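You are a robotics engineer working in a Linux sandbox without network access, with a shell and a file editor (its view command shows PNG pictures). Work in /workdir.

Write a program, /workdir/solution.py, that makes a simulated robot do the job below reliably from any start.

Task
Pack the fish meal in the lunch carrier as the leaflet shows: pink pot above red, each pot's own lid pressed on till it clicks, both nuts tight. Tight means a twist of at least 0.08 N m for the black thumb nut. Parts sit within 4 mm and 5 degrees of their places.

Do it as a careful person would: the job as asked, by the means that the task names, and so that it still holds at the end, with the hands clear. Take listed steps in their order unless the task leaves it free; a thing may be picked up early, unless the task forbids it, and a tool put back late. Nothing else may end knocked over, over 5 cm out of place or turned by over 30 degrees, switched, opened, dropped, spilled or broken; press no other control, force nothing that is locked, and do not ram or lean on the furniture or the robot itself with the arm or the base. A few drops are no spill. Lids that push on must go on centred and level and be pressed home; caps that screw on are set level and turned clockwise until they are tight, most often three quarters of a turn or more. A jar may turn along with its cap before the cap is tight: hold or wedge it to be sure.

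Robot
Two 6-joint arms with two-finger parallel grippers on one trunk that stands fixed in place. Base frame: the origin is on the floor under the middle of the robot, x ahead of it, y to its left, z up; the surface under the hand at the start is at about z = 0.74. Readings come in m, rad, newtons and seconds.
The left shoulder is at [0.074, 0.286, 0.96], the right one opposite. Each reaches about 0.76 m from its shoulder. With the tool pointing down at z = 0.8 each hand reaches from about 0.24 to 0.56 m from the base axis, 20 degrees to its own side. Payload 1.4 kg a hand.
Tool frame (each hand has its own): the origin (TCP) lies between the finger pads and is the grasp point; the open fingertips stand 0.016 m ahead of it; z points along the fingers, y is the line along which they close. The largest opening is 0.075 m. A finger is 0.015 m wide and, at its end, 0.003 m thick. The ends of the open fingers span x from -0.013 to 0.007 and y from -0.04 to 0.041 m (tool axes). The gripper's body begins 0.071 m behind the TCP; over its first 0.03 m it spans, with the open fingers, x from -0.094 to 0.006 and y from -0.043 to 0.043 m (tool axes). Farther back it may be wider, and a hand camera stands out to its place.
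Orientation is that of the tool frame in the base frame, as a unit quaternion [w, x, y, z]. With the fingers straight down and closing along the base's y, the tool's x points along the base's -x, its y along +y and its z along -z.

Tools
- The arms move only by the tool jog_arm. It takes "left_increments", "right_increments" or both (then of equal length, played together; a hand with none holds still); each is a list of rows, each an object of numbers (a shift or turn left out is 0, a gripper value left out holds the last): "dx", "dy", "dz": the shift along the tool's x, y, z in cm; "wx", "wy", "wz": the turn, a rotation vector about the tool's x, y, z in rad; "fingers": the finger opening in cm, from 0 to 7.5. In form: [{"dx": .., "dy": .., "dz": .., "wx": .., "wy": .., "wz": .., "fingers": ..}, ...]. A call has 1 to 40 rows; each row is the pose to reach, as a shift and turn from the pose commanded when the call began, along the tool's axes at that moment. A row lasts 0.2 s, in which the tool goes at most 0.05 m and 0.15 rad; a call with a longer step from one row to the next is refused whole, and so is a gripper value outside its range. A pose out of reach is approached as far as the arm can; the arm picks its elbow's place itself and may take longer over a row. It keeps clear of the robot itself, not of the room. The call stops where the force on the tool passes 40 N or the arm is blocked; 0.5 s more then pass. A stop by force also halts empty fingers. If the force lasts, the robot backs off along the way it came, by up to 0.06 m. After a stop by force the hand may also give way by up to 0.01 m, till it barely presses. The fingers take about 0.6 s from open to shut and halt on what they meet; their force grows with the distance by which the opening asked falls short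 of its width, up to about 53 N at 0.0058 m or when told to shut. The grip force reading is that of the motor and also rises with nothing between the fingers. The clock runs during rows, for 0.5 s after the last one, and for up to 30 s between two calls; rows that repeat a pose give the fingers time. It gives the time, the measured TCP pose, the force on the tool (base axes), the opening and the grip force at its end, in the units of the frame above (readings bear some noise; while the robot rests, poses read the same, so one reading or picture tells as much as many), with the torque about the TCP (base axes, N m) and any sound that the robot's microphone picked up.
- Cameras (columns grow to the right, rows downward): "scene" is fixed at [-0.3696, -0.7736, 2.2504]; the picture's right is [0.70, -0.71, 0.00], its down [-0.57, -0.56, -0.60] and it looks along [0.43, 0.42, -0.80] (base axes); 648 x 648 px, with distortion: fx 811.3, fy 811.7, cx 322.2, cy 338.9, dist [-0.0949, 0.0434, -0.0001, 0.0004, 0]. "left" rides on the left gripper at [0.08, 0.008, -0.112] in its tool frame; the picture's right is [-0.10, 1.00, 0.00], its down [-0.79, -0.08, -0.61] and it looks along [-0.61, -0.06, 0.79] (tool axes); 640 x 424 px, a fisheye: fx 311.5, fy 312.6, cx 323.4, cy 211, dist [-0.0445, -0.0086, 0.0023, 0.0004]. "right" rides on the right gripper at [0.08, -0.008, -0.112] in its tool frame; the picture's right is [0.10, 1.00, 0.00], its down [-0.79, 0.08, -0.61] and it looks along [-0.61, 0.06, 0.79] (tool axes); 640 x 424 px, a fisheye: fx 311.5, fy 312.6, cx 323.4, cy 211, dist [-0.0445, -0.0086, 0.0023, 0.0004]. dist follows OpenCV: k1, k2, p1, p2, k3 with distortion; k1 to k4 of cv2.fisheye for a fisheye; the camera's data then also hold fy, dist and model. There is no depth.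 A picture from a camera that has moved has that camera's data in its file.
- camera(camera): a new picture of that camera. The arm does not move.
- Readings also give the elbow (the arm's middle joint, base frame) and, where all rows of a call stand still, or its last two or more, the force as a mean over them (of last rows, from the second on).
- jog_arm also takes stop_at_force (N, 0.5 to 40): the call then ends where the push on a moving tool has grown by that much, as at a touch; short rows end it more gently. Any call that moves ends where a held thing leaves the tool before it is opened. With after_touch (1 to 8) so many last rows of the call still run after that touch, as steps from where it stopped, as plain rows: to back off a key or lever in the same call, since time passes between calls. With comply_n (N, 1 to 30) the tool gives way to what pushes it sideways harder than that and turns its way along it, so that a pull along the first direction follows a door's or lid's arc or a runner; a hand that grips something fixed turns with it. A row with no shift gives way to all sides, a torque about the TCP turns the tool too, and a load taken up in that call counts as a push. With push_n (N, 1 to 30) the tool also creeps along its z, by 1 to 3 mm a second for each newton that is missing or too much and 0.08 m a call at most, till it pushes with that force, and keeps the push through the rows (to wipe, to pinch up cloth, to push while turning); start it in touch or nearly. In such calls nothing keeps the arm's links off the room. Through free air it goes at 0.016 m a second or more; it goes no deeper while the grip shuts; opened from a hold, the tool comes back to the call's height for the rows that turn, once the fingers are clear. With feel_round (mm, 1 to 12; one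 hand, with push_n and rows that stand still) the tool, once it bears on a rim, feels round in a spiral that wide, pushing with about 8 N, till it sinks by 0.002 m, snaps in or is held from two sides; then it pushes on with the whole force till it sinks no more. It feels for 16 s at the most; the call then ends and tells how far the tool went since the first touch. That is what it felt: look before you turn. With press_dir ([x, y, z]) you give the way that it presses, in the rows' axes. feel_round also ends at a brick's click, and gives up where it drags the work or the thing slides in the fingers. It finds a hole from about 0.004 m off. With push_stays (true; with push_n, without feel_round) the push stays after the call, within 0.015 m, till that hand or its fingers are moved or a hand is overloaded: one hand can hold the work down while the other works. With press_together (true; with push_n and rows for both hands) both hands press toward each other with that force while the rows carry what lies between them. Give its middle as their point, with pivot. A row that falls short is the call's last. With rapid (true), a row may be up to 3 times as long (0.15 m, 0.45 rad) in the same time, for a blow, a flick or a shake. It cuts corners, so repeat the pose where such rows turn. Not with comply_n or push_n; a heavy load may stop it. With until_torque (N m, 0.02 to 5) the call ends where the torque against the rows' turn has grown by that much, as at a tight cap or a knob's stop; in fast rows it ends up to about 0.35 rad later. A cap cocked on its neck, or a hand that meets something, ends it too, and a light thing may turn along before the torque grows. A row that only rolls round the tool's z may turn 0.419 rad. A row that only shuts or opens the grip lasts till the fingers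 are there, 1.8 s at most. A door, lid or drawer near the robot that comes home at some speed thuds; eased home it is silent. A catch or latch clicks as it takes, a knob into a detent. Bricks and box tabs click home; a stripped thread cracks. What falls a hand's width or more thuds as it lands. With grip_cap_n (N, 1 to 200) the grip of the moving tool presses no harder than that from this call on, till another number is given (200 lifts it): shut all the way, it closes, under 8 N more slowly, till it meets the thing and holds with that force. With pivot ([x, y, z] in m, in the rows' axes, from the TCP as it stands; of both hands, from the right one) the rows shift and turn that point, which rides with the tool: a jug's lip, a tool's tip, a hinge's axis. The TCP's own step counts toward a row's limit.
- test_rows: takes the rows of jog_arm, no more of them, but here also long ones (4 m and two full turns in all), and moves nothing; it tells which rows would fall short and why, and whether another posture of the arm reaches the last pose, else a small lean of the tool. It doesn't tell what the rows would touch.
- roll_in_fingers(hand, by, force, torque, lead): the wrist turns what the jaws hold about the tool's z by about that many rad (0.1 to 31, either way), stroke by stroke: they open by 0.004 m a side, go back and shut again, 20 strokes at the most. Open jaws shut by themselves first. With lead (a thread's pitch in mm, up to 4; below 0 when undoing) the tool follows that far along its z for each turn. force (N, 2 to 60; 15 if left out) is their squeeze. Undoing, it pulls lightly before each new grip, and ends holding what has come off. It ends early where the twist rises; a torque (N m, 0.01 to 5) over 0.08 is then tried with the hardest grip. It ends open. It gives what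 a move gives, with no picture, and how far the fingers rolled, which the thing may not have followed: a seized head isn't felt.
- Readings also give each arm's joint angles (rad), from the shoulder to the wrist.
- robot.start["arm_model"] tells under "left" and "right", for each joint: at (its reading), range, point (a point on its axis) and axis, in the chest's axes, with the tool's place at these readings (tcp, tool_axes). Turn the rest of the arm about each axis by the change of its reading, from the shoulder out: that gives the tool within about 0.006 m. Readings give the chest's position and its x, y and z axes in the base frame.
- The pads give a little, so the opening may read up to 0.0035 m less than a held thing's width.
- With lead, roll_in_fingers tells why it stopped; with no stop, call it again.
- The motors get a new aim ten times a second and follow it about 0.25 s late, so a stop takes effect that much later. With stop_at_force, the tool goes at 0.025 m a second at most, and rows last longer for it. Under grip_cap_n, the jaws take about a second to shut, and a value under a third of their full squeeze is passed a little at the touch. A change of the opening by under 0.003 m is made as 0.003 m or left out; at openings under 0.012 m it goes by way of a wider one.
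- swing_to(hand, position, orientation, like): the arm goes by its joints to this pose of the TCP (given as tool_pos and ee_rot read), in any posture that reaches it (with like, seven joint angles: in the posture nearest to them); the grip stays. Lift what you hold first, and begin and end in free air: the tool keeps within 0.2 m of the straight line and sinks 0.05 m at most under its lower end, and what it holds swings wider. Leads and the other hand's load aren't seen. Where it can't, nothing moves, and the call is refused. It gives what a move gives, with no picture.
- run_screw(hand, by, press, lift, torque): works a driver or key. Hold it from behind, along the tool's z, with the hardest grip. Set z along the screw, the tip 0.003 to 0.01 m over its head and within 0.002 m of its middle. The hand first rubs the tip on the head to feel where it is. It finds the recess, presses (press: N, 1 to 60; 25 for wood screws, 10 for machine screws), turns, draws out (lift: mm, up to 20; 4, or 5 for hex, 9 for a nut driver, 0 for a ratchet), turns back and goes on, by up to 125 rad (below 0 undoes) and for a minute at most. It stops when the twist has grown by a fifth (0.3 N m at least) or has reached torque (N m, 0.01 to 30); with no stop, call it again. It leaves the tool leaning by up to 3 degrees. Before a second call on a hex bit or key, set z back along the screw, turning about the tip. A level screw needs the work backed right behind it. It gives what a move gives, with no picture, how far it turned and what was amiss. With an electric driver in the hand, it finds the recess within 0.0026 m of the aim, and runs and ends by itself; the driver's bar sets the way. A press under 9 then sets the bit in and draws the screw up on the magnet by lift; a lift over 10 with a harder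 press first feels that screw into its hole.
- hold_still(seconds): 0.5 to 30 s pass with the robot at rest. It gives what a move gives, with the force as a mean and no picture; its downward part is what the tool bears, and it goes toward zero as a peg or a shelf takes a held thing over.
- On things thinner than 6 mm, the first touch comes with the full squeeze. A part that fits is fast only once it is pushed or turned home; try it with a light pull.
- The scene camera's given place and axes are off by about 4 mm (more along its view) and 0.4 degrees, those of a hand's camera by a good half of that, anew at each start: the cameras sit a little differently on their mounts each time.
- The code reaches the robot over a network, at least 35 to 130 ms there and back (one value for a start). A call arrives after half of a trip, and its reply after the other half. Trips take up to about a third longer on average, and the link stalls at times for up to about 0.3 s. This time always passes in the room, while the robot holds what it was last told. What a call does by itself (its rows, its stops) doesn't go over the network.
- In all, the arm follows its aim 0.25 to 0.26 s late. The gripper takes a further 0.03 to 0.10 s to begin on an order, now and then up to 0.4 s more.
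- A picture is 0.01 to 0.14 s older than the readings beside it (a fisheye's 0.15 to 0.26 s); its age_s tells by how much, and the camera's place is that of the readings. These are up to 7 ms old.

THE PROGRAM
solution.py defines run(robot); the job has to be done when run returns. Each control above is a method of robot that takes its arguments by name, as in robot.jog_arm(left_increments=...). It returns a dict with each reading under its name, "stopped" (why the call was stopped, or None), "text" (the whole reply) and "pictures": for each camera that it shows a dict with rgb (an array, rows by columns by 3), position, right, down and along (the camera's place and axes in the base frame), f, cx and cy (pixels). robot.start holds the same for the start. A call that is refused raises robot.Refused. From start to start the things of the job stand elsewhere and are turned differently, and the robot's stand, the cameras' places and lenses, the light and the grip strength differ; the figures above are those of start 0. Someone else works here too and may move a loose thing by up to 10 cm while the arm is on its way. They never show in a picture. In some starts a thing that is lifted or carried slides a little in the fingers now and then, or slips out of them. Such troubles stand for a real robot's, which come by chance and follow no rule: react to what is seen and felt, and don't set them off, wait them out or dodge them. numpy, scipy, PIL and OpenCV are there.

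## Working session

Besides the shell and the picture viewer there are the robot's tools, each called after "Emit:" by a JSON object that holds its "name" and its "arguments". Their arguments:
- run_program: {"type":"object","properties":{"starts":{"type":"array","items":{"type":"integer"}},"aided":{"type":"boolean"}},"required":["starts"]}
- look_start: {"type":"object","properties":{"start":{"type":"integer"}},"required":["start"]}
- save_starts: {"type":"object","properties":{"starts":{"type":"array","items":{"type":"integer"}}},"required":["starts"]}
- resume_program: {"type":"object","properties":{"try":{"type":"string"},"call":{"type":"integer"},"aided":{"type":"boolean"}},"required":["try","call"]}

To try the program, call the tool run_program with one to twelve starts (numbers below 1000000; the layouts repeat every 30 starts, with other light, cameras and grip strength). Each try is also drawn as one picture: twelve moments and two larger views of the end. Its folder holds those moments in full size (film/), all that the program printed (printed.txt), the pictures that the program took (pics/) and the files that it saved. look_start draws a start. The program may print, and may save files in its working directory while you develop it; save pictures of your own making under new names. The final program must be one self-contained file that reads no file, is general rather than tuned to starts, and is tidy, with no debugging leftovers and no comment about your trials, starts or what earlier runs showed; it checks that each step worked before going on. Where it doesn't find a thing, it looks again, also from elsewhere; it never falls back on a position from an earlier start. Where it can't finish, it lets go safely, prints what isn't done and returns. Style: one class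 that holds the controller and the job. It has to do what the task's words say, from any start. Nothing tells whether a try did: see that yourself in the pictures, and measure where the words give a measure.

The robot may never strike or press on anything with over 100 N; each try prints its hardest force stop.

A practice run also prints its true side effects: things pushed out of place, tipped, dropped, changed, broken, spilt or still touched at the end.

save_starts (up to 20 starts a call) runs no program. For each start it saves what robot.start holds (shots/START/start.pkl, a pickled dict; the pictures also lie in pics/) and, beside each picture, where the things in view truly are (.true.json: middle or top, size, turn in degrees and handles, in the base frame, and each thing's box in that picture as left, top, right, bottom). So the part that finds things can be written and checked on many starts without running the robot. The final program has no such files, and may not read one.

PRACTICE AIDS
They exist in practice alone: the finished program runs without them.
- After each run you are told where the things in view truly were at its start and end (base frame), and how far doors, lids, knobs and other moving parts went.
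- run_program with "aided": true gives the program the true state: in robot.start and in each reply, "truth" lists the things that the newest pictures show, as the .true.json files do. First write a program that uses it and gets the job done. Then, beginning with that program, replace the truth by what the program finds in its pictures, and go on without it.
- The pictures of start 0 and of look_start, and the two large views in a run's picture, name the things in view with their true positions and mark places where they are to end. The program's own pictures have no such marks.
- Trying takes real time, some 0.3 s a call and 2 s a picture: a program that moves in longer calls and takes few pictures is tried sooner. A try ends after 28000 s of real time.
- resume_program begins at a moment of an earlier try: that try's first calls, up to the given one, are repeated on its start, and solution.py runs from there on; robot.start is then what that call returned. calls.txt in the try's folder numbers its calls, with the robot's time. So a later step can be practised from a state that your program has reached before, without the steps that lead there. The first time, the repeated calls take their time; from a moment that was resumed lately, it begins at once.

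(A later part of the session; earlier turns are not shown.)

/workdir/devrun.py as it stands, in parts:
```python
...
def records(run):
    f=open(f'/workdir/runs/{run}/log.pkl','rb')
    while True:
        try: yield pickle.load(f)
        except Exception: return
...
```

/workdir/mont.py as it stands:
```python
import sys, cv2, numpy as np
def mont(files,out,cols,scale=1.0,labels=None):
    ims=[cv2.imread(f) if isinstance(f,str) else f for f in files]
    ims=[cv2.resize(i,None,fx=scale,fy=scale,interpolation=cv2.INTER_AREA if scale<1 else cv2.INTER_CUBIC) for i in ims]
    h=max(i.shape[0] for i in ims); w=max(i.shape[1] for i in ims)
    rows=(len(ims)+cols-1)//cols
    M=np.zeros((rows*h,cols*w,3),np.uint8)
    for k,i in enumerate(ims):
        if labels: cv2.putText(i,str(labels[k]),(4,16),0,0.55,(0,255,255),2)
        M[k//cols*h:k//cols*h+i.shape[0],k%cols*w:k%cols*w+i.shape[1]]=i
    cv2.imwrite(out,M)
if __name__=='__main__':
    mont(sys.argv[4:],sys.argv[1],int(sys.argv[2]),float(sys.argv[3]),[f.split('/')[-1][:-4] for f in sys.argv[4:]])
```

```bash
cd /workdir; cat devrun.py rp.py dv.py; cat build.sh; ls runs; ls runs/019* runs/019*/* | head -60
```

```text
"""dev wrapper: logs, checkpoints, resume"""
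import sys,os,time,pickle,shutil,resource,traceback
import packer as P
from packer import *
cv2.setNumThreads(1)
np.set_printoptions(precision=1,suppress=True,linewidth=200)
KIND={'carrier frame':'frame','rice tier':'rice tier','cup tier':'cup tier','round carrier cover':'cover','carrier handle':'handle','black thumb nut':'black nut'}
class Halt(Exception): pass
class Dev(LunchPacker):
    SKIP=('robot','troubles','f','log','shots','replay','stop_at','t0')
    def __init__(s,robot,stop_at=None,resume=None):
        super().__init__(robot); shutil.copy(P.__file__,'packer_used.py')
        s.f=open('live.txt','w'); s.log=open('log.pkl','wb'); s.n=0; s.t=0; s.npic=0; s.results=[]; s.replay=0; s.stop_at=stop_at; s.t0=time.time(); s.truth={}; s.shots=[]; s.last={}
        P.print=s.say
        if resume:
            s.__dict__.update(resume); s.replay=len(s.results); s.npic=0; s.undone=[f"{c} {k}" if c else k for k,c in PARTS]; s.note(robot.start)
            for t in s.things: t.shape=SHAPES[t.kind]
        s.k=0
    def say(s,*a):
        m=f'[{s.n} {s.t:.0f}s] '+' '.join(map(str,a)); s.f.write(m+'\n'); s.f.flush()
        if not m.split('] ',1)[1].startswith(' '): print(m)
    def state(s): return pickle.dumps({k:v for k,v in s.__dict__.items() if k not in s.SKIP})
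    def rec(s,kind,**k): pickle.dump(dict(kind=kind,n=s.n,t=s.t,**k),s.log); s.log.flush()
    def call(s,control,**k):
        if os.path.exists('/workdir/tmp/stop') or os.path.exists('stop'): raise Halt
        try: r=super().call(control,**k)
        except s.robot.Refused as e:
            s.say('REFUSED',control,e); raise
        s.n+=1; s.t=r.get('t',s.t)
        if 'left_tool_pos' in r: s.last={a:b for a,b in r.items() if a not in('pictures','truth','text')}
        extra=[l for l in r['text'].split('\n') if l and not l.startswith(('t:','left_','right_','chest','left joints','right joints','taken'))]
        if control=='camera': s.truth=r.get('truth',[]); s.npic+=1; extra=[]
        if (r.get('stopped') or extra) and not(control=='test_rows' and 'every row is' in r['text']): s.say(' *',control,r.get('stopped'),str(extra)[:260])
        s.rec('call',control=control,args={a:(b if not a.endswith('increments') else (len(b),b[-1])) for a,b in k.items()},reply=s.last,extra=extra,
              arms={h:(a.q,a.sent,a.aim,a.trim,a.load[0],a.width) for h,a in s.arms.items()})
        return r
    def shoot(s,arm):
        r=super().shoot(arm); s.shots.append((arm.hand,s.npic,{k:v for k,v in r[0].items() if k!='rgb'},r[1],r[2],s.truth)); s.rec('shot',shot=s.shots[-1]); return r
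    def true(s,thing,T):
        c=[t for t in T if KIND.get(t['name'],t['name'])==thing.name]
        return min(c,key=lambda t:np.linalg.norm(np.array(t['centre'])-thing.pose[:3,3])) if c else None
    def look(s,arm,target=None):
        st=s.state(); s.shots=[]; t0=time.time(); ti=target and s.things.index(target)
        if target and target.seat: s.restack()
        b=target and target.pose.copy(); g=arm.held and arm.grasp.copy()
        r=super().look(arm,target); m=f'  look {arm.hand[0]} #{s.shots[0][1]} {target.name if target else "-"} sup {r:.2f}'
        if target: m+=f' moved {(target.pose-b)[:3,3]*1e3} {wrap(yaw_of(target.pose)-yaw_of(b))/DEG:.1f} z {target.pose[2,3]*1e3:.1f} tilt {tilt_of(target.pose)/DEG:.1f}'
        if arm.held:
            m+=f' | held {support(arm.held,s.lastviews,s.things):.2f} {(arm.grasp-g)[:3,3]*1e3} {rotvec(arm.grasp@inverse(g))/DEG} tilt {tilt_of(arm.held.pose)/DEG:.1f}'
            if s.seat: m+=f' miss {(arm.held.pose-seat_pose(s.seat))[:3,3]*1e3} side {side_miss(arm.held,s.seat)*1e3:.1f}'
        T=[t for sh in s.shots for t in sh[5]]
        if T and target:
            a=s.true(target,T); h=arm.held and s.true(arm.held,T); mid=lambda t:apply(t.pose,[0,0,t.shape.height/2])
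            if a: m+=f' || T {(mid(target)-a["centre"])*1e3} tilt {a["tilt"]}'
            if a and h: m+=f' rel {(mid(arm.held)-h["centre"]-mid(target)+a["centre"])*1e3} htilt {h["tilt"]}'
        s.say(m,f'({time.time()-t0:.0f}s)'); s.rec('look',state=st,hand=arm.hand,target=ti,shots=s.shots,after=s.state(),support=r); s.lastviews=None; return r
    seat=None; lastviews=None; SKIP=SKIP+('lastviews',)
    def view(s,arm,shot=None):
        v=super().view(arm,shot)
        if shot is None: s.lastviews=(s.lastviews or [])+[v]
        return v
    def insert(s,arm,seat):
        s.seat=seat
        try: super().insert(arm,seat)
        finally: s.seat=None
    def plan(s,arm,thing,seats,obs):
        p=super().plan(arm,thing,seats,obs); hd=lambda T:np.arctan2(-T[0,1],T[1,1])/DEG
        s.say(' plan',thing.name,arm.hand,np.round(thing.pose[:2,3]*1e3),'' if seats[0].base else 'FETCH',p and 'cost %.1f pitch %.0f hd %.0f -> %.0f'%(p.cost,np.arcsin(p.pose[2,0])/-DEG,hd(p.pose),hd(p.end))); return p
    def home_in(s,arm,pose,*a):
        n=s.n; r=super().home_in(arm,pose,*a); s.say(f'  home {s.n-n} calls {(s.tool(arm)-pose)[:3,3]*1e3} {rotvec(s.tool(arm)@inverse(pose))/DEG} trim {arm.trim*1e3}'); return r
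    def steer(s,arm,goal,step):
        n=s.n; r=super().steer(arm,goal,step); s.say(f'  steer {s.n-n} calls {r} {(s.tool(arm)-goal)[:3,3]*1e3} {rotvec(s.tool(arm)@inverse(goal))/DEG} F {np.array(s.last[arm.hand+"_ft_force"])}'); return r
    def set_fingers(s,arm,o,squeeze=200):
        super().set_fingers(arm,o,squeeze)
        if o==0: s.say(f'  grip {arm.width*1e3:.1f} force {s.last[arm.hand+"_grasp_force"]}')
    def persist(s,step,*a):
        s.k+=1
        if s.k<=s.replay: return s.results[s.k-1]
        name=step.__name__+' '+' '.join(str(getattr(x,'name',x)) for x in a[:2] if x)
        s.say(f'STEP {s.k} {name} real {time.time()-s.t0:.0f}'); s.rec('step',k=s.k,state=s.state(),name=name)
        if s.stop_at and s.k>=s.stop_at: raise Halt
        r=super().persist(step,*a); s.results.append(r)
        if s.k==1: s.say(' fix',{h:np.r_[x.fix[:6]/DEG,x.fix[6:9]*1e3] for h,x in s.arms.items()},'things',len(s.things))
        return r
def main(robot,cls=Dev,**k):
    d=cls(robot,**k)
    try: d.work()
    except Halt: d.say('HALT')
    except Exception: d.say('CRASH',traceback.format_exc())
    d.rec('step',k=99,state=d.state(),name='end')
    d.say(f'real {time.time()-d.t0:.0f} cpu {time.process_time():.0f} mem {resource.getrusage(0).ru_maxrss//1024}')
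def records(run):
    f=open(f'/workdir/runs/{run}/log.pkl','rb')
    while True:
        try: yield pickle.load(f)
        except Exception: return
def checkpoint(run,k):
    r=[r for r in records(run) if r['kind']=='step' and r['k']==k][0]; return pickle.loads(r['state'])
"""offline replay of logged looks"""
import glob,devrun
from dv import *
from devrun import records
import functools
@functools.lru_cache(8)
def looks(run): return {r['shots'][0][1]:r for r in records(run) if r['kind']=='look'}
@functools.lru_cache(8)
def files(run): return [f for f in sorted(glob.glob(f'runs/{run}/pics/*.png'),key=lambda f:int(f.split('/')[-1].split('_')[0])) if not f.split('/')[-1].startswith('000')]
class Off(LunchPacker):
    def __init__(s,run,k,after=False):
        s.r=r=looks(run)[k]; s.__dict__.update(pickle.loads(r['after' if after else 'state'])); s.run=run; s.views=[]
        for t in s.things: t.shape=SHAPES[t.kind]
        s.arm=s.arms[r['hand']]; s.target=None if r['target'] is None else s.things[r['target']]; s.T=[t for sh in r['shots'] for t in sh[5]]
    def shoot(s,arm):
        h,n,pic,q,hands,T=[x for x in s.r['shots'] if x[0]==arm.hand][0]
        return {**pic,'rgb':cv2.imread(files(s.run)[n-1])[...,::-1].copy()},q,hands
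    def view(s,arm,shot=None):
        v=super().view(arm,shot); s.views.append(v); return v
    def go(s): s.sup=s.look(s.arm,s.target); return s
def crop(v,things,centre,half,s=3,raw=False):
    u=to_pixels(v,np.array(centre)[None])[0]; h=half*v.focal[0]/np.linalg.norm(centre-v.pose[:3,3]); s=s or 330/h
    im=overlay(v,things,None if not raw else [],s) if not raw else cv2.resize((255*(v.rgb[...,::-1]/255)**.8).astype(np.uint8),None,fx=s,fy=s,interpolation=cv2.INTER_CUBIC)
    return cv2.getRectSubPix(im,(int(2*h*s),int(2*h*s)),(float(int(u[0]*s)),float(int(u[1]*s))))
def row(ims):
    H=max(i.shape[0] for i in ims); return np.concatenate([np.pad(i,((0,H-i.shape[0]),(0,2),(0,0))) for i in ims],1)
def col(ims):
    W=max(i.shape[1] for i in ims); return np.concatenate([np.pad(i,((0,2),(0,W-i.shape[1]),(0,0))) for i in ims],0)
def show(*ims): cv2.imwrite('tmp/v.png',col(ims))
def plane(v,pose,z,xr,yr,s=5000,grid=.01,gam=.8,thing=None):
    X,Y=np.meshgrid(np.arange(*xr,1/s),np.arange(*yr,1/s)); uv=to_pixels(v,apply(pose,np.dstack([X,Y,0*X+z])))
    im=sample(v.rgb[...,::-1].copy(),uv,cv2.INTER_CUBIC); im=(255*(im/255)**gam).astype(np.uint8)
    for x in np.arange(np.ceil(xr[0]/grid),xr[1]/grid)*grid:
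        u=int(round((x-xr[0])*s)); im[::8,u:u+1]=(0,255,255); cv2.putText(im,'%d'%round(x*1e3),(u+1,im.shape[0]-3),0,0.35,(0,255,255))
    for y in np.arange(np.ceil(yr[0]/grid),yr[1]/grid)*grid:
        u=int(round((y-yr[0])*s)); im[u:u+1,::8]=(0,255,255); cv2.putText(im,'%d'%round(y*1e3),(1,u-2),0,0.35,(0,255,255))
    return im
"""dev helpers for the vision core"""
import pickle, time
from base import logpics, cal12
from packer import *
from mont import mont
np.set_printoptions(precision=2,suppress=True,linewidth=200)
KIND={'carrier frame':'frame','rice tier':'rice tier','cup tier':'cup tier','round carrier cover':'cover','carrier handle':'handle','black thumb nut':'nut'}
def from_truth(t):
    n=t['name']; k=KIND.get(n) or n.split()[-1]; col=n.split()[0] if k in('pot','lid','nut') else None
    th=new_thing(k,upright([t['centre'][0],t['centre'][1],t['centre'][2]-SHAPES[k].height/2],t['yaw']*DEG),col); th.t=t
    if t['tilt']==0: th.pose[2,3]=t['foot_top_z'][0]
    return th
def logview(c):
    hands=[(pose_of(*c.tool[h]),c.r[h+'_gripper_width']) for h in SIDE]
    v=new_view(c.d,pose_of(c.p,c.R),hands); v.hand=c.h; v.tools=dict(zip(SIDE,hands)); return v
def overlay(view,things,only=None,s=2,box=None,gam=0.8):
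    im=cv2.resize((255*(view.rgb[...,::-1]/255)**gam).astype(np.uint8),None,fx=s,fy=s,interpolation=cv2.INTER_CUBIC); D=drums_of(things)
    for t in (only or things):
        l=outline(t,view,D)
        if l:
            m=edge_match(l,view.edges[0])[0]
            for u,k in zip(l.pixels,m): cv2.circle(im,tuple(np.round(((u+.5)*s-.5)*16).astype(int)),14,(0,255,255) if k>0.35 else (255,0,255),-1,cv2.LINE_AA,4)
    c=cv2.findContours(cv2.resize(view.mask,None,fx=s,fy=s,interpolation=cv2.INTER_NEAREST),cv2.RETR_LIST,cv2.CHAIN_APPROX_NONE)[0]; cv2.drawContours(im,c,-1,(255,128,0))
    return im if box is None else im[int(box[1]*s):int(box[3]*s),int(box[0]*s):int(box[2]*s)].copy()
def known(t): return t['name'] in KIND or t['name'].split()[-1] in('pot','lid')
cd /workdir; cat parts/[a-z]_*.py > packer.py
002_start1
003_start0
004_start0
005_start0
005_start12
006_start12
007_start12
008_start12
009_start12
010_start12
011_start12
012_start12
013_start0
013_start12
014_start12
015_start12
016_start12
017_start12
018_start0
018_start1
018_start11
018_start12
018_start14
018_start15
018_start18
018_start2
018_start5
018_start6
018_start7
018_start9
019_start0
019_start12
019_start3
019_start9
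runs/019_start0/calls.txt
runs/019_start0/film.png
runs/019_start0/live.txt
runs/019_start0/log.pkl
runs/019_start0/packer_used.py
runs/019_start0/printed.txt
runs/019_start0/solution.py
runs/019_start12/calls.txt
runs/019_start12/film.png
runs/019_start12/live.txt
runs/019_start12/log.pkl
runs/019_start12/packer_used.py
runs/019_start12/printed.txt
runs/019_start12/solution.py
runs/019_start3/calls.txt
runs/019_start3/film.png
runs/019_start3/live.txt
runs/019_start3/log.pkl
runs/019_start3/packer_used.py
runs/019_start3/printed.txt
runs/019_start3/solution.py
runs/019_start9/calls.txt
runs/019_start9/film.png
runs/019_start9/live.txt
runs/019_start9/log.pkl
runs/019_start9/packer_used.py
runs/019_start9/printed.txt
runs/019_start9/solution.py

runs/019_start0:
calls.txt
film
film.png
live.txt
log.pkl
packer_used.py
pics
printed.txt
solution.py

runs/019_start0/film:
00_0s.png
01_40s.png
02_79s.png
03_133s.png
04_191s.png
05_263s.png
06_371s.png
07_511s.png
08_705s.png
09_825s.png
10_963s.png
11_1115s.png

runs/019_start0/pics:
000_left.json
000_left.png
000_right.json
000_right.png
000_scene.json
```

```bash
cd /workdir; cut -c1-230 runs/019_start0/live.txt | head -120
```

```text
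[0 0s] STEP 1 explore  real 0
[42 79s]  fix {'left': array([-0.2,  0.1,  0.2, -2.2, -1.6,  4.2, -4. ,  2.8,  5.3]), 'right': array([-0.5,  0.3,  0.2,  0.8,  0. , -1.4,  3.6, -2.8,  2.6])} things 16
[42 79s] STEP 2 stand_frame  real 224
[43 79s]  plan frame left [464.   4.] FETCH cost 0.1 pitch 26 hd -8 -> -62
[44 79s]  plan frame right [464.   4.] FETCH cost 0.2 pitch 26 hd 82 -> 28
[49 120s]   look l #17 frame sup 0.67 moved [ 2.1 -0.2  1.8] -0.2 z 743.8 tilt 0.6 || T [ 4.  -4.7  4.3] tilt 0 (2s)
[51 123s]   home 2 calls [0.5 0.3 1.9] [-0.1 -0.2 -0.2] trim [ 0.6  2.3  4.3 -4.5  0.1 -4.9]
[52 123s]   look l #18 frame sup 0.65 moved [ 1.8  2.  -0.3] 0.3 z 743.5 tilt 0.6 || T [ 5.7 -2.7  4. ] tilt 0 (2s)
[59 129s]   steer 7 calls True [-1.4 -1.   0.5] [-0.2 -0.3 -0.3] F [ 2.2 -1.4  1.8]
[65 135s]   home 6 calls [ 0.4 -0.1 -1.4] [0.2 0.2 0.1] trim [ 0.9 -1.2  2.7 -2.4 -0.6  0.3]
[66 135s]   look l #19 frame sup 0.59 moved [-0.9 -1.   0.4] -0.0 z 743.9 tilt 0.6 || T [ 4.8 -3.7  4.4] tilt 0 (2s)
[67 136s]   grip 5.6 force 53.1
[69 138s]   look l #20 - sup 0.60 | held 0.60 [ 1.4  0.5 -3.4] [0.2 0.9 0.3] tilt 2.7 (2s)
[71 141s]   look l #21 - sup 0.54 | held 0.54 [-0.3  0.2  0.5] [-0.   0.  -0.2] tilt 2.7 (3s)
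[78 148s]   home 7 calls [-2.   1.  -2.3] [ 0.5  0.3 -0. ] trim [ -0.2  -4.6  -9.4 -34.7  -6.1  -6.6]
[82 151s]   steer 4 calls False [ 1.2 -1.5 15. ] [-0.5 -0.5 -0. ] F [-1.1  0.3  1.4]
[91 160s]   steer 7 calls True [0.2 0.7 3.8] [0.  0.3 0.2] F [ 1.  -0.2 -0.4]
[92 160s]   look l #22 frame sup 0.54 moved [-0.4  2.4  3.8] 0.1 z 743.8 tilt 0.8 || T [ 3.9 -3.1  4.3] tilt 0 (2s)
[92 160s] STEP 3 fit_part rice tier real 317
[95 164s]  plan rice tier left [517. 412.]  cost 0.2 pitch 22 hd -28 -> -27
[98 172s]   look l #23 rice tier sup 0.44 moved [0.4 0.6 1.4] 0.2 z 745.2 tilt 0.6 || T [ 5.7 -3.3  1.2] tilt 0 (2s)
[100 174s]   home 2 calls [-0.5  0.1  1.3] [ 0.3 -0.1 -0. ] trim [-1.   2.   5.6 -6.2 -1.6 -0. ]
[101 174s]   look l #24 rice tier sup 0.46 moved [-0.4  0.4 -0.1] 0.0 z 745.2 tilt 0.5 || T [ 5.4 -2.9  1.2] tilt 0 (3s)
[106 179s]   steer 5 calls True [0.3 0.1 2.1] [-0.3 -0.2  0. ] F [-0.9 -0.2  0.1]
[108 181s]   home 2 calls [-0.1 -0.3 -0. ] [ 0.1 -0.   0. ] trim [-0.   7.   1.1 -3.1  1.6 -1. ]
[109 181s]   look l #25 rice tier sup 0.44 moved [-0.  -0.9  0.7] 0.0 z 745.9 tilt 0.2 || T [ 5.6 -3.8  1.9] tilt 0 (3s)
[110 183s]   grip 4.4 force 52.7
[112 184s]   look l #26 - sup 0.46 | held 0.46 [ 1.6  1.7 -0.4] [ 0.  -0.   1.4] tilt 0.5 (2s)
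[115 191s]   look l #27 frame sup 0.49 moved [-0.6 -0.8  2.1] 0.2 z 746.0 tilt 0.5 | held 0.47 [-0.1 -0.1  0.5] [-0.3 -0.1  0.1] tilt 1.1 miss [ -2.8   4.  186.9] side 4.4 || T [ 3.8 -4.5  6.4] tilt 0 rel [-0.2  0.5 -2.6] htilt 1 
[120 197s]   home 5 calls [-0.6 -0.4 -0.6] [0.1 0.1 0.1] trim [  3.6   7.   -2.7 -13.2  -1.7   6.7]
[122 197s]   look l #29 frame sup 0.52 moved [-1.  -0.3  0.6] -0.5 z 746.6 tilt 0.2 | held 0.46 [0.  0.  0.2] [ 0.1  0.1 -0.2] tilt 0.3 miss [  0.3   1.4 152.9] side 2.3 || T [ 2.8 -5.5  7.1] tilt 0 rel [-0.2  0.5 -3.6] htilt 0 (5
[125 200s]   home 3 calls [-0.1 -0.4 -0.7] [-0.1  0.   0.1] trim [  4.3   8.1   3.6 -15.   -2.   -1. ]
[127 200s]   look l #31 frame sup 0.53 moved [ 0.1  0.2 -0.1] 0.1 z 746.5 tilt 0.4 | held 0.46 [ 0.   0.1 -0.1] [0. 0. 0.] tilt 0.1 miss [ -0.1  -1.8 149.1] side 1.7 || T [ 2.9 -4.8  7. ] tilt 0 rel [ 0.3 -0.1 -3.4] htilt 0 (5s)
[134 207s]   home 7 calls [-1.3  0.6 -0.6] [ 0.3  0.3 -0.1] trim [ 2.8 -1.7 -5.3 -1.7  1.6  3.2]
[136 207s]   look l #33 frame sup 0.54 moved [-0.   1.1  0.2] -0.4 z 746.6 tilt 0.2 | held 0.47 [ 0.1  0.1 -0. ] [-0.2 -0.1  0.2] tilt 0.6 miss [ -1.6   1.3 145.5] side 1.9 || T [ 2.8 -4.4  7.1] tilt 0 rel [ 0.8  0.  -4. ] htilt 1
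[143 214s]   home 7 calls [ 1.4 -0.2  0.8] [-0.1 -0.2  0.1] trim [ -0.6   4.4   1.4 -16.8  -3.    1. ]
[145 214s]   look l #35 frame sup 0.53 moved [0.8 0.1 0.3] 0.4 z 747.0 tilt 0.6 | held 0.46 [-0.   0.   0.1] [-0.   0.1  0. ] tilt 0.2 miss [  0.7  -2.2 146.9] side 2.4 || T [ 3.7 -3.4  7.5] tilt 0 rel [ 0.1 -0.3 -4.6] htilt 0 (5s
[152 221s]   home 7 calls [-0.9  0.9 -1.1] [0.  0.  0.1] trim [ -3.9  -6.9   7.6 -10.8  -8.1  -2.2]
[154 221s]   look l #37 frame sup 0.53 moved [ 0.2 -0.1  0.1] 0.4 z 747.1 tilt 0.5 | held 0.46 [ 0.1  0.  -0. ] [-0.1  0.  -0. ] tilt 0.1 miss [ -1.    1.2 145.3] side 1.5 || T [ 3.9 -3.5  7.6] tilt 0 rel [ 0.4 -0.1 -4.2] htilt 0 
[161 228s]   home 7 calls [ 0.3 -0.2  1.8] [-0.2 -0.1 -0.1] trim [ -0.6   1.2  -0.5 -12.9  -2.    1. ]
[163 228s]   look l #39 frame sup 0.52 moved [-0.3 -0.   1.1] -0.4 z 748.2 tilt 0.5 | held 0.46 [ 0.  -0.1  0.1] [ 0.2  0.1 -0.1] tilt 0.4 miss [  0.5  -0.2 147.3] side 1.0 || T [ 3.6 -3.7  8.7] tilt 0 rel [-0.1 -0.4 -5.3] htilt 0
[168 233s]   steer 5 calls True [0.3 0.8 2.8] [0.2 0.  0.1] F [ 0.6  0.2 -4.3]
[187 250s]   steer 19 calls True [ 0.6 -0.6  3.8] [ 0.2  0.  -0.1] F [-0.5  0.2 -3.5]
[189 250s]   look l #41 frame sup 0.49 moved [ 0.3  0.3 -1.1] 0.1 z 747.1 tilt 0.6 | held 0.45 [-0.4  0.  -0.4] [ 0.3 -0.3 -0.3] tilt 0.3 miss [ 1.  -1.3 -3.8] side 1.5 || T [ 3.6 -3.1  7.6] tilt 0 rel [-0.9 -1.2 -4.3] htilt 0 (5s
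[196 257s]   steer 5 calls True [-0.1 -0.9 -3.2] [-0.   0.1 -0.4] F [ 1.5 -0.1 -0.4]
[198 257s]   look l #43 rice tier sup 0.45 moved [-0.9 -1.4  1.8] -0.0 z 752.1 tilt 0.8 || T [ 2.8 -4.1  4.1] tilt 0 (5s)
[198 257s] STEP 4 fit_part cup tier real 502
[199 257s]  plan cup tier left [356. 418.]  cost 0.2 pitch 22 hd -27 -> -27
[202 264s]   look l #45 cup tier sup 0.56 moved [-1.1 -0.3  0.6] -0.1 z 745.5 tilt 0.0 || T [ 4.2 -2.9  1.5] tilt 0 (3s)
[204 267s]   home 2 calls [0.1 0.6 0.1] [ 0.2 -0.   0.1] trim [-0.5  2.1  4.3 -5.1 -2.4 -1. ]
[205 267s]   look l #46 cup tier sup 0.52 moved [ 0.3  0.  -0.4] -0.1 z 745.1 tilt 0.0 || T [ 4.6 -2.8  1.1] tilt 0 (2s)
[210 272s]   steer 5 calls True [-0.2  0.1  0.8] [-0.2 -0.1 -0.3] F [-0.1  0.4  0.9]
[211 272s]   home 1 calls [-0.4  0.4  0.5] [ 0.2 -0.   0.2] trim [ 2.6 -0.7  7.9 -8.8  2.8  6.2]
[212 272s]   look l #47 cup tier sup 0.50 moved [ 0.4 -1.   0.2] 0.0 z 745.3 tilt 0.4 || T [ 5.1 -3.9  1.3] tilt 0 (2s)
[213 274s]   grip 3.6 force 53.4
[215 276s]   look l #48 - sup 0.49 | held 0.49 [ 2.3  0.5 -1. ] [-1.1 -0.3 -2.7] tilt 0.8 (3s)
[218 283s]   look l #49 frame sup 0.44 moved [ 0.2  3.6 -3.7] 0.6 z 745.2 tilt 0.9 | held 0.48 [ 0.2 -0.  -0.3] [-0.1  0.2  0. ] tilt 0.3 miss [ -0.3  -0.6 148.7] side 1.2 || T [ 2.9 -2.2  5.7] tilt 0 rel [ 0.8 -1.1 -1.8] htilt 0 
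[222 288s]   home 4 calls [ 0.  -0.7  1. ] [-0.  -0.3  0.1] trim [ 4.2 -0.8 -5.  -1.2 -1.4  4.4]
[224 288s]   look l #51 frame sup 0.48 moved [-0.9 -2.4 -0.6] 0.6 z 744.6 tilt 0.3 | held 0.48 [ 0.1 -0.  -0.1] [-0.  0.  0.] tilt 0.3 miss [ -0.2  -1.  110.3] side 1.6 || T [ 2.6 -3.2  5.1] tilt 0 rel [ 0.1 -0.  -0.2] htilt 1 (5s
[229 293s]   home 5 calls [ 0.1 -0.5  0. ] [-0.2 -0.1  0.1] trim [ 0.1  2.2  0.2 -2.  -1.9  4.1]
[231 293s]   look l #53 frame sup 0.46 moved [ 1.6  0.9 -0.9] 0.8 z 743.7 tilt 0.4 | held 0.48 [-0.1  0.1  0.1] [-0.1 -0.  -0. ] tilt 0.2 miss [ -1.5  -1.8 104.3] side 3.1 || T [ 4.3 -2.1  4.2] tilt 0 rel [-0.  -0.6 -0.2] htilt 0 
[237 300s]   home 6 calls [ 0.2 -0.2 -0.4] [0.1 0.  0. ] trim [-2.2  3.3 -5.6  1.2 -3.2 -1.3]
[239 300s]   look l #55 frame sup 0.46 moved [ 0.7 -0.3  0.2] -0.1 z 743.9 tilt 0.4 | held 0.48 [-0.1  0.   0.1] [ 0.1 -0.1  0. ] tilt 0.0 miss [-0.  -0.5 99.8] side 0.6 || T [ 4.8 -2.1  4.4] tilt 0 rel [ 0.3  0.1 -0.7] htilt 0 (5
[245 306s]   steer 6 calls True [ 0.6 -0.4  5.7] [-0.3 -0.1  0.1] F [-1.2 -1.4  0.2]
[258 318s]   steer 13 calls True [ 0.  -0.8  8.9] [-0.1 -0.1 -0.1] F [-1.9  1.7  3.9]
[260 318s]   look l #57 frame sup 0.48 moved [ 0.3 -0.6  1.9] -0.1 z 745.8 tilt 0.2 | held 0.49 [-0.   0.1 -0.1] [-0.   0.1 -0. ] tilt 0.1 miss [ 1.3  0.6 -2. ] side 1.5 || T [ 3.4 -2.2  6.3] tilt 0 rel [ 1.  -0.3 -2.5] htilt 0 (5
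[267 325s]   steer 5 calls True [ 0.2  0.5 -2.6] [ 0.3 -0.2  0.2] F [-1.2  1.8 -0.7]
[269 325s]   look l #59 cup tier sup 0.51 moved [-1.3 -1.8 -0.3] -0.4 z 797.7 tilt 0.2 || T [ 2.7 -3.7  3.7] tilt 0 (5s)
[269 325s] STEP 5 fit_part pot yellow real 633
[272 332s]  plan yellow pot right [ 549. -172.]  cost 0.5 pitch 27 hd 30 -> 44
[275 339s]   look r #61 yellow pot sup 0.20 moved [3.3 2.4 1.8] -0.1 z 744.4 tilt 0.3 (2s)
[275 339s] Trying again: the yellow pot is not where it was
[297 378s]  plan yellow pot right [ 520. -167.]  cost 0.6 pitch 27 hd 40 -> 44
[300 387s]   look r #70 yellow pot sup 0.72 moved [-0.6 -0.5  3.3] -0.0 z 744.4 tilt 0.5 (2s)
[301 388s]   home 1 calls [0.8 0.  1.9] [ 0.2 -0.  -0.2] trim [0. 0. 0. 0. 0. 0.]
[302 388s]   look r #71 yellow pot sup 0.69 moved [-0.6  0.  -0. ] -0.0 z 744.4 tilt 0.3 (2s)
[306 392s]   steer 4 calls True [-0.1 -0.3  3.2] [-0.2  0.   0.3] F [-0.7  0.3 -0.3]
[312 397s]   home 6 calls [ 0.9 -0.   0.3] [ 0.1 -0.1 -0.1] trim [-0.8  5.6 -5.3  6.   1.2 -1. ]
[313 397s]   look r #72 yellow pot sup 0.67 moved [-0.7  0.3  0.3] 0.0 z 744.7 tilt 0.5 (2s)
[314 400s]   grip 47.2 force 13.5
[316 401s]   look r #73 - sup 0.64 | held 0.64 [ 0.5 -1.3 -0.2] [ 0.2  0.2 -0.1] tilt 1.3 (2s)
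[319 406s]   look r #74 cup tier sup 0.51 moved [-1.8  3.3 -2.2] -0.0 z 797.8 tilt 0.9 | held 0.63 [-0.3 -0.   0.7] [ 0.2  0.1 -0.1] tilt 0.1 miss [ 3.2 -2.  57.4] side 3.8 || T [ 1.2 -1.9  3.8] tilt 0 (5s)
[321 410s]   home 2 calls [ 0.8 -0.5 -0.5] [-0.2  0.2  0. ] trim [ 1.8  3.2 -0.3 -1.1  0.6  1. ]
[323 410s]   look r #76 cup tier sup 0.50 moved [ 0.7 -0.3 -0.6] 0.5 z 797.8 tilt 1.1 | held 0.59 [ 0.4 -0.1 -0.9] [-0.1 -0.   0. ] tilt 0.2 miss [ 0.4 -1.2 19. ] side 1.3 || T [ 0.9 -2.   3.8] tilt 0 (6s)
[325 413s]   home 2 calls [-0.4 -0.  -0.2] [-0.   0.1 -0. ] trim [ 3.6  2.2  3.6 -4.6  1.5  1.3]
[327 413s]   look r #78 cup tier sup 0.48 moved [ 0.2 -0.5 -1.7] -0.1 z 797.7 tilt 1.1 | held 0.57 [-0. -0.  0.] [ 0.1 -0.1 -0.1] tilt 0.1 miss [-0.3  0.  13.8] side 0.3 || T [ 0.9 -2.1  3.7] tilt 0 (5s)
[334 420s]   home 7 calls [-0.2 -0.5 -0.5] [-0.1  0.   0.1] trim [ 0.3  2.2 -1.9 -0.9 -2.6 -1.2]
[336 420s]   look r #80 cup tier sup 0.48 moved [ 1.  -0.8 -1.5] 0.1 z 797.6 tilt 1.0 | held 0.56 [-0.1 -0.   0.2] [ 0.   0.1 -0. ] tilt 0.2 miss [-0.7 -0.  10.4] side 0.7 || T [ 1.4 -2.4  3.6] tilt 0 (5s)
[338 423s]   home 2 calls [-0.2  0.2 -0.3] [-0.1 -0.   0.1] trim [-0.7  0.4  0.6 -3.4 -3.1 -0.9]
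[340 423s]   look r #82 cup tier sup 0.48 moved [-0.  -1.2 -0.7] -0.4 z 797.7 tilt 1.0 | held 0.56 [ 0.  -0.  -0.1] [-0. -0.  0.] tilt 0.1 miss [-0.3  0.3 10.7] side 0.4 || T [ 1.5 -2.7  3.7] tilt 0 (5s)
[346 430s]   steer 6 calls True [-0.6  0.7  1.8] [ 0.1 -0.1  0.1] F [ 2.   2.9 -0.3]
[350 433s]   steer 4 calls True [ 1.  -0.6  8.4] [ 0.1 -0.  -0.1] F [-0.2 -1.5  5.2]
[352 433s]   look r #84 cup tier sup 0.47 moved [ 1.3 -2.  -2.3] -0.4 z 796.9 tilt 0.7 | held 0.45 [-0.2  0.   0.4] [-0.   0.2  0. ] tilt 0.1 miss [0.2 0.8 0.2] side 0.8 || T [ 2.5 -3.6  2.9] tilt 0 (5s)
[359 441s]   steer 5 calls True [-0.1  1.2 -4.6] [ 0.1 -0.2  0.1] F [ 0.  -0.1 -0.9]
[361 441s]   look r #86 yellow pot sup 0.61 moved [-1.3  1.5 -0.2] -0.2 z 802.2 tilt 0.8 (5s)
[361 441s] STEP 6 fit_part pot red real 815
[362 441s]  plan red pot right [ 552. -306.]  cost 2.5 pitch -3 hd 80 -> 44
[365 451s]   look r #88 red pot sup 0.70 moved [-2.6  0.   1.8] -0.0 z 743.5 tilt 0.6 (2s)
[367 453s]   home 2 calls [ 0.1 -0.   1.3] [ 0.  -0.  -0.1] trim [-1.2  1.5  6.3 -6.  -0.1 -1.6]
[368 453s]   look r #89 red pot sup 0.67 moved [ 0.2 -1.  -0.8] 0.0 z 742.7 tilt 0.3 (2s)
[372 457s]   steer 4 calls True [-0.5  0.  -0.5] [ 0.1  0.1 -0.1] F [ 4.2  1.2 -0.6]
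[373 458s]   home 1 calls [-0.5 -0.2 -1.1] [ 0.1  0.1 -0.1] trim [-2.4  7.7 -4.5  1.   5.2 -5.2]
[374 458s]   look r #90 red pot sup 0.70 moved [-0.7  0.3  0.9] 0.0 z 743.7 tilt 0.5 (2s)
[375 461s]   grip 46.8 force 14.0
[377 462s]   look r #91 - sup 0.61 | held 0.61 [-0.2 -0.7  0.4] [ 0.5 -0.2 -0.3] tilt 0.5 (2s)
[380 469s]   look r #92 cup tier sup 0.48 moved [-1.6 -2.4 -0.5] -0.5 z 797.1 tilt 0.8 | held 0.63 [ 0.4  0.2 -0.6] [-0.2  0.3 -0. ] tilt 0.6 miss [ 2.2  0.2 57.5] side 2.3 || T [-0.  -3.   3.1] tilt 0 (5s)
[382 472s]   home 2 calls [ 0.8  0.4 -1.4] [-0.2 -0.1  0.3] trim [ 0.3  3.2  1.  -1.5  3.4 -1.6]
[384 472s]   look r #94 cup tier sup 0.47 moved [0.8 0.8 0.8] 0.1 z 797.9 tilt 0.9 | held 0.61 [ 0.2 -0.  -0.1] [-0.   0.1  0. ] tilt 0.2 miss [ 1.2 -0.2 17. ] side 1.3 || T [-0.5 -2.7  3.9] tilt 0 (5s)
[391 479s]   home 7 calls [ 1.   1.1 -0.4] [ 0.2 -0.2 -0. ] trim [ 1.3 -9.6  2.  -2.  -1.9  0.1]
[393 479s]   look r #96 cup tier sup 0.46 moved [ 1.6 -0.6 -1.6] -0.2 z 798.5 tilt 0.9 | held 0.56 [-0.1 -0.  -0. ] [ 0.1 -0.1  0. ] tilt 0.4 miss [ 0.4  1.7 13. ] side 1.8 || T [ 0.3 -3.2  4.5] tilt 0 (5s)
[400 487s]   home 7 calls [-0.5 -0.   0.3] [-0.  -0.2  0.2] trim [-0.2  7.2 -9.   4.5 -4.1 -2.2]
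[402 487s]   look r #98 cup tier sup 0.46 moved [ 0.2 -0.3 -2. ] 0.2 z 797.7 tilt 0.9 | held 0.59 [ 0.1 -0.1 -0.2] [0.1 0.  0. ] tilt 0.3 miss [ 0.3  0.3 12.2] side 0.4 || T [-0.4 -3.7  3.7] tilt 0 (5s)
[408 493s]   steer 6 calls True [-0.3  0.9  1.6] [0.1 0.  0. ] F [-0.3  0.7  0.2]
[412 496s]   steer 4 calls True [-0.2  0.8  8.8] [ 0.2 -0.2  0.2] F [2.1 2.3 4.4]
[414 496s]   look r #100 cup tier sup 0.47 moved [ 1.7  0.7 -2. ] 0.0 z 797.1 tilt 1.0 | held 0.51 [-0.2 -0.1 -0. ] [ 0.2 -0.6  0. ] tilt 1.0 miss [-0.6  0.2  0.5] side 0.6 || T [ 0.3 -2.9  3.1] tilt 0 (5s)
[421 504s]   steer 5 calls True [ 0.1  0.9 -5.6] [ 0.2 -0.2 -0. ] F [-0.5 -0.4 -0.4]
[423 504s]   look r #102 red pot sup 0.62 moved [-0.9  1.3 -0. ] 0.3 z 802.3 tilt 0.3 (4s)
[423 504s] STEP 7 fit_part lid red real 930
[424 504s]  plan red lid right [ 409. -241.]  cost 3.2 pitch 9 hd 10 -> 45
[427 512s]   look r #104 red lid sup 0.80 moved [-1.  -0.6  1.6] 0.0 z 745.3 tilt 0.9 (2s)
```

```bash
cd /workdir; head -12 runs/019_start0/calls.txt | cut -c1-150; wc -l runs/019_start0/calls.txt; tail -3 runs/019_start0/calls.txt | cut -c1-150; tail -5 runs/019_start0/live.txt; cat t14.py t15.py
```

```text
1 0.8 s swing_to
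2 1.7 s swing_to
3 4.3 s jog_arm
4 5.8 s jog_arm
5 9.6 s jog_arm
6 10.7 s jog_arm
7 12.6 s jog_arm
8 12.7 s camera
9 17.0 s jog_arm
10 17.1 s camera
11 20.0 s jog_arm
12 20.1 s camera
874 runs/019_start0/calls.txt
872 1108.5 s camera
873 1111.1 s jog_arm
874 1114.7 s jog_arm
[871 1108s]   steer 4 calls True [ 0.7  1.  -2.6] [-0.   0.1  0.1] F [-2.3 -1.4  0. ]
[872 1108s]   look r #241 red lid sup 0.80 moved [0.3 1.  0.4] 0.1 z 745.9 tilt 0.4 (2s)
[872 1108s] Stopped: a step keeps going wrong
[874 1115s] Not done: cup tier, cover, handle, green pot, pink pot, red lid, yellow lid, green lid, pink lid, black nut, black nut
[874 1115s] real 1856 cpu 142 mem 340
"""true camera pose from static loose things (dev)"""
from rp import *
import sys,vis
def truecam(o,v,things):
    fit=new_fit([v],things,[(np.r_[np.array([.3,.3,.3,.8,.8,.8])*DEG,.002,.002,.002],[(v,np.c_[forward(v.arm.hand,v.q)[1],np.eye(6)[:,:3]])])],[o.arm.held] if o.arm.held else [])
    for sz in (1,.7,.4): search(fit,0,[v],sz)
    for r in (1.5,1,1,.7): polish(fit,r)
    return fit
run=sys.argv[1]
for k in list(looks(run))[:int(sys.argv[2])]:
    o=Off(run,k); v=o.view(o.arm); P0=v.pose.copy()
    if o.arm.held: o.arm.held.pose=o.tool(o.arm)@o.arm.grasp
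    things=[t for t in o.things if t is not o.arm.held and not t.seat and t.kind!='frame']
    fit=truecam(o,v,things); T0=o.tool(o.arm); T1=v.pose@inverse(P0)@T0
    print(k,o.arm.hand,o.arm.held and o.arm.held.kind,'tcp',np.round(T0[:3,3],2),'dq',np.round(fit.values[:6]/DEG,1),'dTCP',np.round((T1-T0)[:3,3]*1e3,1),'drot',np.round(rotvec(T1@inverse(T0))/DEG,1),'sup %.2f'%np.mean(sorted([support(t,[v],o.things) for t in things])[-4:]))
from rp import *
from t6 import load
import packer as P
D=[]
for s in (0,1,5,9,12,15):
    cal,mount,PP,T=pickle.load(open(f'tmp/S{s}.pkl','rb')); V=[]
    for (h,p,q,r),pose in zip(load(s),PP): V.append(new_view(p,pose,[(pose@inverse(mount[h]),.0752)]))
    F=[t for t in T if t.kind=='frame'][0]; V=nearest_views(V,F.pose,6); zz=np.median([t.pose[2,3] for t in T])-.744; out=[]
    for top,th in ((4,4),(6,4),(7,4),(8,4),(8,2),(8,8),(9,4),(10,4)):
        f=new_thing('frame',F.pose.copy()); f.pose[2,3]=.74+zz
        f.shape=shape([drum(63,top-th,top)]+[drum(2.65,top,170,x=x) for x in(-72,72)]+[drum(2.5,170,186.3,x=x) for x in(-72,72)],(63,top),187,2,[(62,11,top),(81,11,top),(81,0,top)],False)
        fit=new_fit(V,[f],[block(spread(2,2,.1,1),f)]+[block(spread(.5,.5,.1,.1),v) for v in V]); P0=[v.pose.copy() for v in V]
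        search(fit,0,V)
        for r in(1.5,1,.7): polish(fit,r)
        out.append('%d/%d: %.3f z%+.1f'%(top,th,support(f,V,[f]),(f.pose[2,3]-.74-zz)*1e3))
        for v,p in zip(V,P0): v.pose=p
    print(s,' | '.join(out))
```

```bash
cd /workdir; cat plot.py | head -30; cat > t16.py <<'E'
from rp import *
C=[r for r in records('019_start0') if r['kind']=='call']
np.set_printoptions(precision=1,suppress=True,linewidth=220,formatter={'float':lambda x:'%5.1f'%x})
prev=None
for a,b in zip(C,C[1:]):
    if 115<=a['n']<=170 and a['control']=='jog_arm':
        q=a['arms']['left'][0]; sent=b['arms']['left'][1]; aim=a['arms']['left'][2]
        if prev is not None: print(a['n'],a['args']['left_increments'][0],'dcmd',(sent-prev[1])*1e3,'dq',(q-prev[0])*1e3,'lag',(sent-q)*1e3)
        prev=q,sent
E
python3 t16.py
```

```text
import numpy as np,cv2
def panel(series,title,w=320,h=200,yl=None):
    im=np.full((h,w,3),255,np.uint8); X=np.concatenate([s[0] for s in series]);Y=np.concatenate([s[1] for s in series])
    x0,x1=X.min(),X.max()+1e-9; y0,y1=yl or (Y.min(),Y.max()+1e-9)
    cols=[(0,0,220),(220,0,0),(0,150,0),(0,0,0),(200,0,200),(0,160,200)]
    for s,c in zip(series,cols):
        for x,y in zip(*s[:2]): cv2.circle(im,(int(8+(x-x0)/(x1-x0)*(w-16)),int(h-8-(y-y0)/(y1-y0)*(h-30))),2,c,-1)
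    cv2.putText(im,f'{title} x[{x0:.2f},{x1:.2f}] y[{y0:.2f},{y1:.2f}]',(2,12),0,0.38,(0,0,0),1); cv2.rectangle(im,(0,0),(w-1,h-1),(150,150,150))
    return im
117 1 dcmd [  1.6   0.1  -0.4  -4.3  -1.1   4.2] dq [  3.7   0.1   1.9  -1.6   0.9   1.6] lag [  0.5 -13.3 -18.3 -28.9 -20.8  16.6]
118 1 dcmd [ -0.6   0.0  -1.5  -3.3  -1.6   3.2] dq [ -2.3  -0.0  -0.8  -2.4  -2.6   4.4] lag [  2.1 -13.2 -19.0 -29.8 -19.9  15.4]
119 1 dcmd [  0.7   0.1  -1.0  -1.9  -0.1   0.6] dq [ -2.1   0.5  -0.3  -2.2   0.8   1.6] lag [  5.0 -13.6 -19.8 -29.5 -20.7  14.5]
120 1 dcmd [  2.0  -0.2  -0.9  -0.6  -0.5  -0.3] dq [  5.7   1.8  -2.4   1.1   1.6   3.5] lag [  1.2 -15.6 -18.2 -31.2 -22.8  10.6]
123 1 dcmd [  5.8   3.8  11.3 -16.8   1.2  -5.7] dq [  4.6   0.6   2.0 -14.3  -0.6  -0.9] lag [  2.4 -12.4  -8.9 -33.8 -21.1   5.8]
124 1 dcmd [ -0.7   0.6   6.2  -2.8  -0.5  -5.3] dq [ -3.4   0.3  10.0  -6.3  -1.3  -5.0] lag [  5.2 -12.1 -12.8 -30.3 -20.3   5.4]
125 1 dcmd [  1.3   0.5   0.1   1.0   0.3  -2.4] dq [  2.5   1.0   2.7  -1.7  -0.6  -1.2] lag [  4.0 -12.6 -15.3 -27.6 -19.4   4.2]
128 1 dcmd [ -1.9  -2.5  16.1 -14.0   0.8   0.8] dq [ -1.5  -0.6  16.4 -11.6  -0.3  -1.2] lag [  3.5 -14.6 -15.7 -30.1 -18.3   6.2]
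129 1 dcmd [ -0.5  -1.3  -1.7   0.6   1.3  -0.5] dq [ -0.1   1.5  -0.8  -0.8  -0.0  -0.1] lag [  3.2 -17.4 -16.6 -28.7 -17.0   5.8]
130 1 dcmd [ -0.4  -2.2  -1.2   1.0   1.3  -0.4] dq [  0.8  -0.2   0.5  -3.9   1.5  -1.6] lag [  1.9 -19.4 -18.4 -23.9 -17.2   6.9]
131 1 dcmd [ -0.9  -2.1  -1.6   3.3   0.4   0.5] dq [ -0.9   0.7  -0.9   1.0   1.5  -1.1] lag [  1.9 -22.2 -19.0 -21.5 -18.3   8.6]
132 1 dcmd [ -0.4  -2.5  -1.0   2.8  -0.5   1.2] dq [  1.1  -1.4   0.2   1.3   0.4   1.0] lag [  0.5 -23.4 -20.2 -20.0 -19.2   8.8]
133 1 dcmd [ -1.0  -1.7  -1.1   2.0  -0.7   0.6] dq [ -4.4  -3.1   2.1  -2.8  -4.3  -3.8] lag [  3.9 -22.0 -23.4 -15.3 -15.6  13.1]
134 1 dcmd [  1.6   0.1  -2.3   3.6   1.9   2.9] dq [  3.8   2.0  -5.3  13.3   3.6   3.7] lag [  1.7 -23.9 -20.4 -24.9 -17.4  12.3]
137 1 dcmd [ -3.1   2.0  -2.1   0.3  -8.7  -4.6] dq [ -2.1  -3.1   3.7  -4.2  -3.5  -1.6] lag [  0.6 -18.7 -26.2 -20.4 -22.6   9.4]
138 1 dcmd [ -1.3   2.0  -2.7  -1.7  -3.0  -1.2] dq [ -1.2   1.8  -8.7   6.8  -0.1   0.7] lag [  0.6 -18.6 -20.1 -28.9 -25.5   7.4]
139 1 dcmd [ -0.6   0.9   2.6  -5.8  -3.0  -1.6] dq [ -3.1  -0.2   0.8  -1.1 -12.7  -6.7] lag [  3.1 -17.4 -18.4 -33.6 -15.9  12.5]
140 1 dcmd [  1.3   1.1   2.1  -5.1   4.6   2.4] dq [  2.9   2.4  -1.5  -2.8   6.2   1.8] lag [  1.5 -18.8 -14.8 -36.0 -17.4  13.2]
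141 1 dcmd [ -0.5  -0.4   3.0  -3.5   0.9   1.4] dq [  2.9  -3.7   3.3  -4.0   5.8   5.5] lag [ -1.9 -15.4 -15.2 -35.4 -22.3   9.0]
142 1 dcmd [ -2.2   1.8   1.0  -1.0  -2.6  -2.0] dq [ -3.3   2.0   0.3  -5.1  -1.8  -1.2] lag [ -0.7 -15.5 -14.5 -31.3 -23.1   8.2]
143 1 dcmd [ -0.2   0.7   0.8   2.0  -1.5  -1.3] dq [ -1.7   1.6  -1.6   1.7  -1.4  -1.4] lag [  0.8 -16.5 -12.2 -30.9 -23.2   8.3]
146 1 dcmd [ -4.9  -4.4   4.3  -1.0   0.6   2.3] dq [ -1.8  -0.9   1.1   0.4   1.5  -0.1] lag [ -2.3 -20.0  -9.0 -32.3 -24.2  10.8]
147 1 dcmd [ -1.0  -2.4   3.6   0.3  -1.3   1.0] dq [ -0.3   0.0   3.2  -1.1  -0.2   4.3] lag [ -3.0 -22.4  -8.5 -30.9 -25.3   7.5]
148 1 dcmd [ -0.8  -2.4   1.7   0.9  -1.2  -1.5] dq [  0.2  -0.3   0.4  -0.1   0.1   0.2] lag [ -3.9 -24.5  -7.2 -29.9 -26.5   5.8]
149 1 dcmd [ -0.9  -2.2   1.5   1.0  -1.2  -1.6] dq [ -1.0  -1.5   3.6  -2.1  -0.7  -2.9] lag [ -3.8 -25.2  -9.3 -26.7 -27.0   7.0]
150 1 dcmd [ -0.3  -1.3  -0.6   2.3  -0.8   0.1] dq [  1.3  -0.5  -0.1   0.8   0.5   1.2] lag [ -5.4 -26.0  -9.8 -25.2 -28.2   5.9]
151 1 dcmd [ -1.1  -1.0  -0.6   1.8  -1.0  -0.7] dq [ -3.0   1.6  -1.9   3.7  -2.2  -0.5] lag [ -3.4 -28.6  -8.4 -27.1 -27.0   5.7]
152 1 dcmd [  0.7  -2.0   0.6  -0.4   0.3  -0.4] dq [  1.2  -6.5   9.2  -4.3   1.2   0.9] lag [ -3.9 -24.1 -17.0 -23.1 -27.8   4.5]
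155 1 dcmd [  0.7  -0.6   0.6  -0.3   1.6   6.3] dq [ -0.2  -0.2   0.7  -0.5  -0.1  -0.2] lag [ -2.9 -24.4 -17.1 -22.9 -26.1  11.0]
156 1 dcmd [  0.6   1.7  -4.9   2.4   0.6   3.0] dq [  0.8   0.3  -0.5   0.6   1.0   5.1] lag [ -3.1 -23.0 -21.5 -21.1 -26.5   8.9]
157 1 dcmd [  0.1   1.5  -4.6   2.1   0.0  -0.0] dq [  3.0  -0.2  -3.6   3.8   0.7   0.4] lag [ -6.0 -21.3 -22.5 -22.9 -27.2   8.4]
158 1 dcmd [ -1.7   1.7  -2.4  -0.2  -0.4  -0.3] dq [ -4.6   1.7  -2.9   2.2  -3.8  -1.4] lag [ -3.1 -21.3 -22.0 -25.3 -23.8   9.5]
159 1 dcmd [  1.1   0.6  -0.7  -1.5   1.9   0.5] dq [ -0.7  -1.5  -4.5   1.6  -0.1   1.1] lag [ -1.4 -19.2 -18.2 -28.3 -21.8   8.9]
160 1 dcmd [  1.5   1.5   2.0  -2.5   2.0  -0.1] dq [ -0.5   0.9  -0.8  -0.2  -0.2  -0.5] lag [  0.6 -18.6 -15.4 -30.6 -19.6   9.3]
161 1 dcmd [  1.8   1.0   2.5  -2.3   2.1   0.1] dq [  1.9  -1.3   1.6  -2.4   1.1  -0.9] lag [  0.4 -16.3 -14.5 -30.6 -18.6  10.3]
164 1 dcmd [  0.4   1.0   6.5  -7.7   0.4  -1.3] dq [ -0.7   0.1   8.2  -8.4   0.1   1.3] lag [  1.6 -15.5 -16.3 -29.9 -18.3   7.8]
165 1 dcmd [  1.7   2.8   3.6  -4.5   2.0  -2.1] dq [  3.3   2.4  -1.7  -0.6   5.2   0.4] lag [  0.0 -15.1 -10.9 -33.8 -21.4   5.3]
166 1 dcmd [  0.0   1.6   5.3  -5.1  -0.8  -3.1] dq [  0.3  -0.4   8.2  -7.2  -3.9  -7.4] lag [ -0.2 -13.1 -13.8 -31.6 -18.3   9.5]
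167 1 dcmd [  0.1   2.5   4.3  -5.5   1.8   0.5] dq [  1.8   0.1  10.5  -8.9   4.6   3.1] lag [ -1.9 -10.8 -20.1 -28.3 -21.2   7.0]
168 1 dcmd [ -0.7   3.4   3.4  -6.7  -0.8  -2.1] dq [ -2.6   5.3  -1.7  -1.3   0.1  -2.5] lag [ -0.0 -12.8 -15.0 -33.7 -22.1   7.5]
169 1 dcmd [  0.7   4.5  25.1 -30.8  -1.1  -0.0] dq [ -0.8   5.5  19.5 -29.2  -4.9  -0.1] lag [  1.5 -13.8  -9.5 -35.3 -18.2   7.6]
170 1 dcmd [  1.2   4.3  24.9 -27.9   1.9   0.1] dq [  1.5   5.6  27.6 -30.2   1.6   1.9] lag [  1.1 -15.0 -12.2 -33.1 -17.9   5.8]
```

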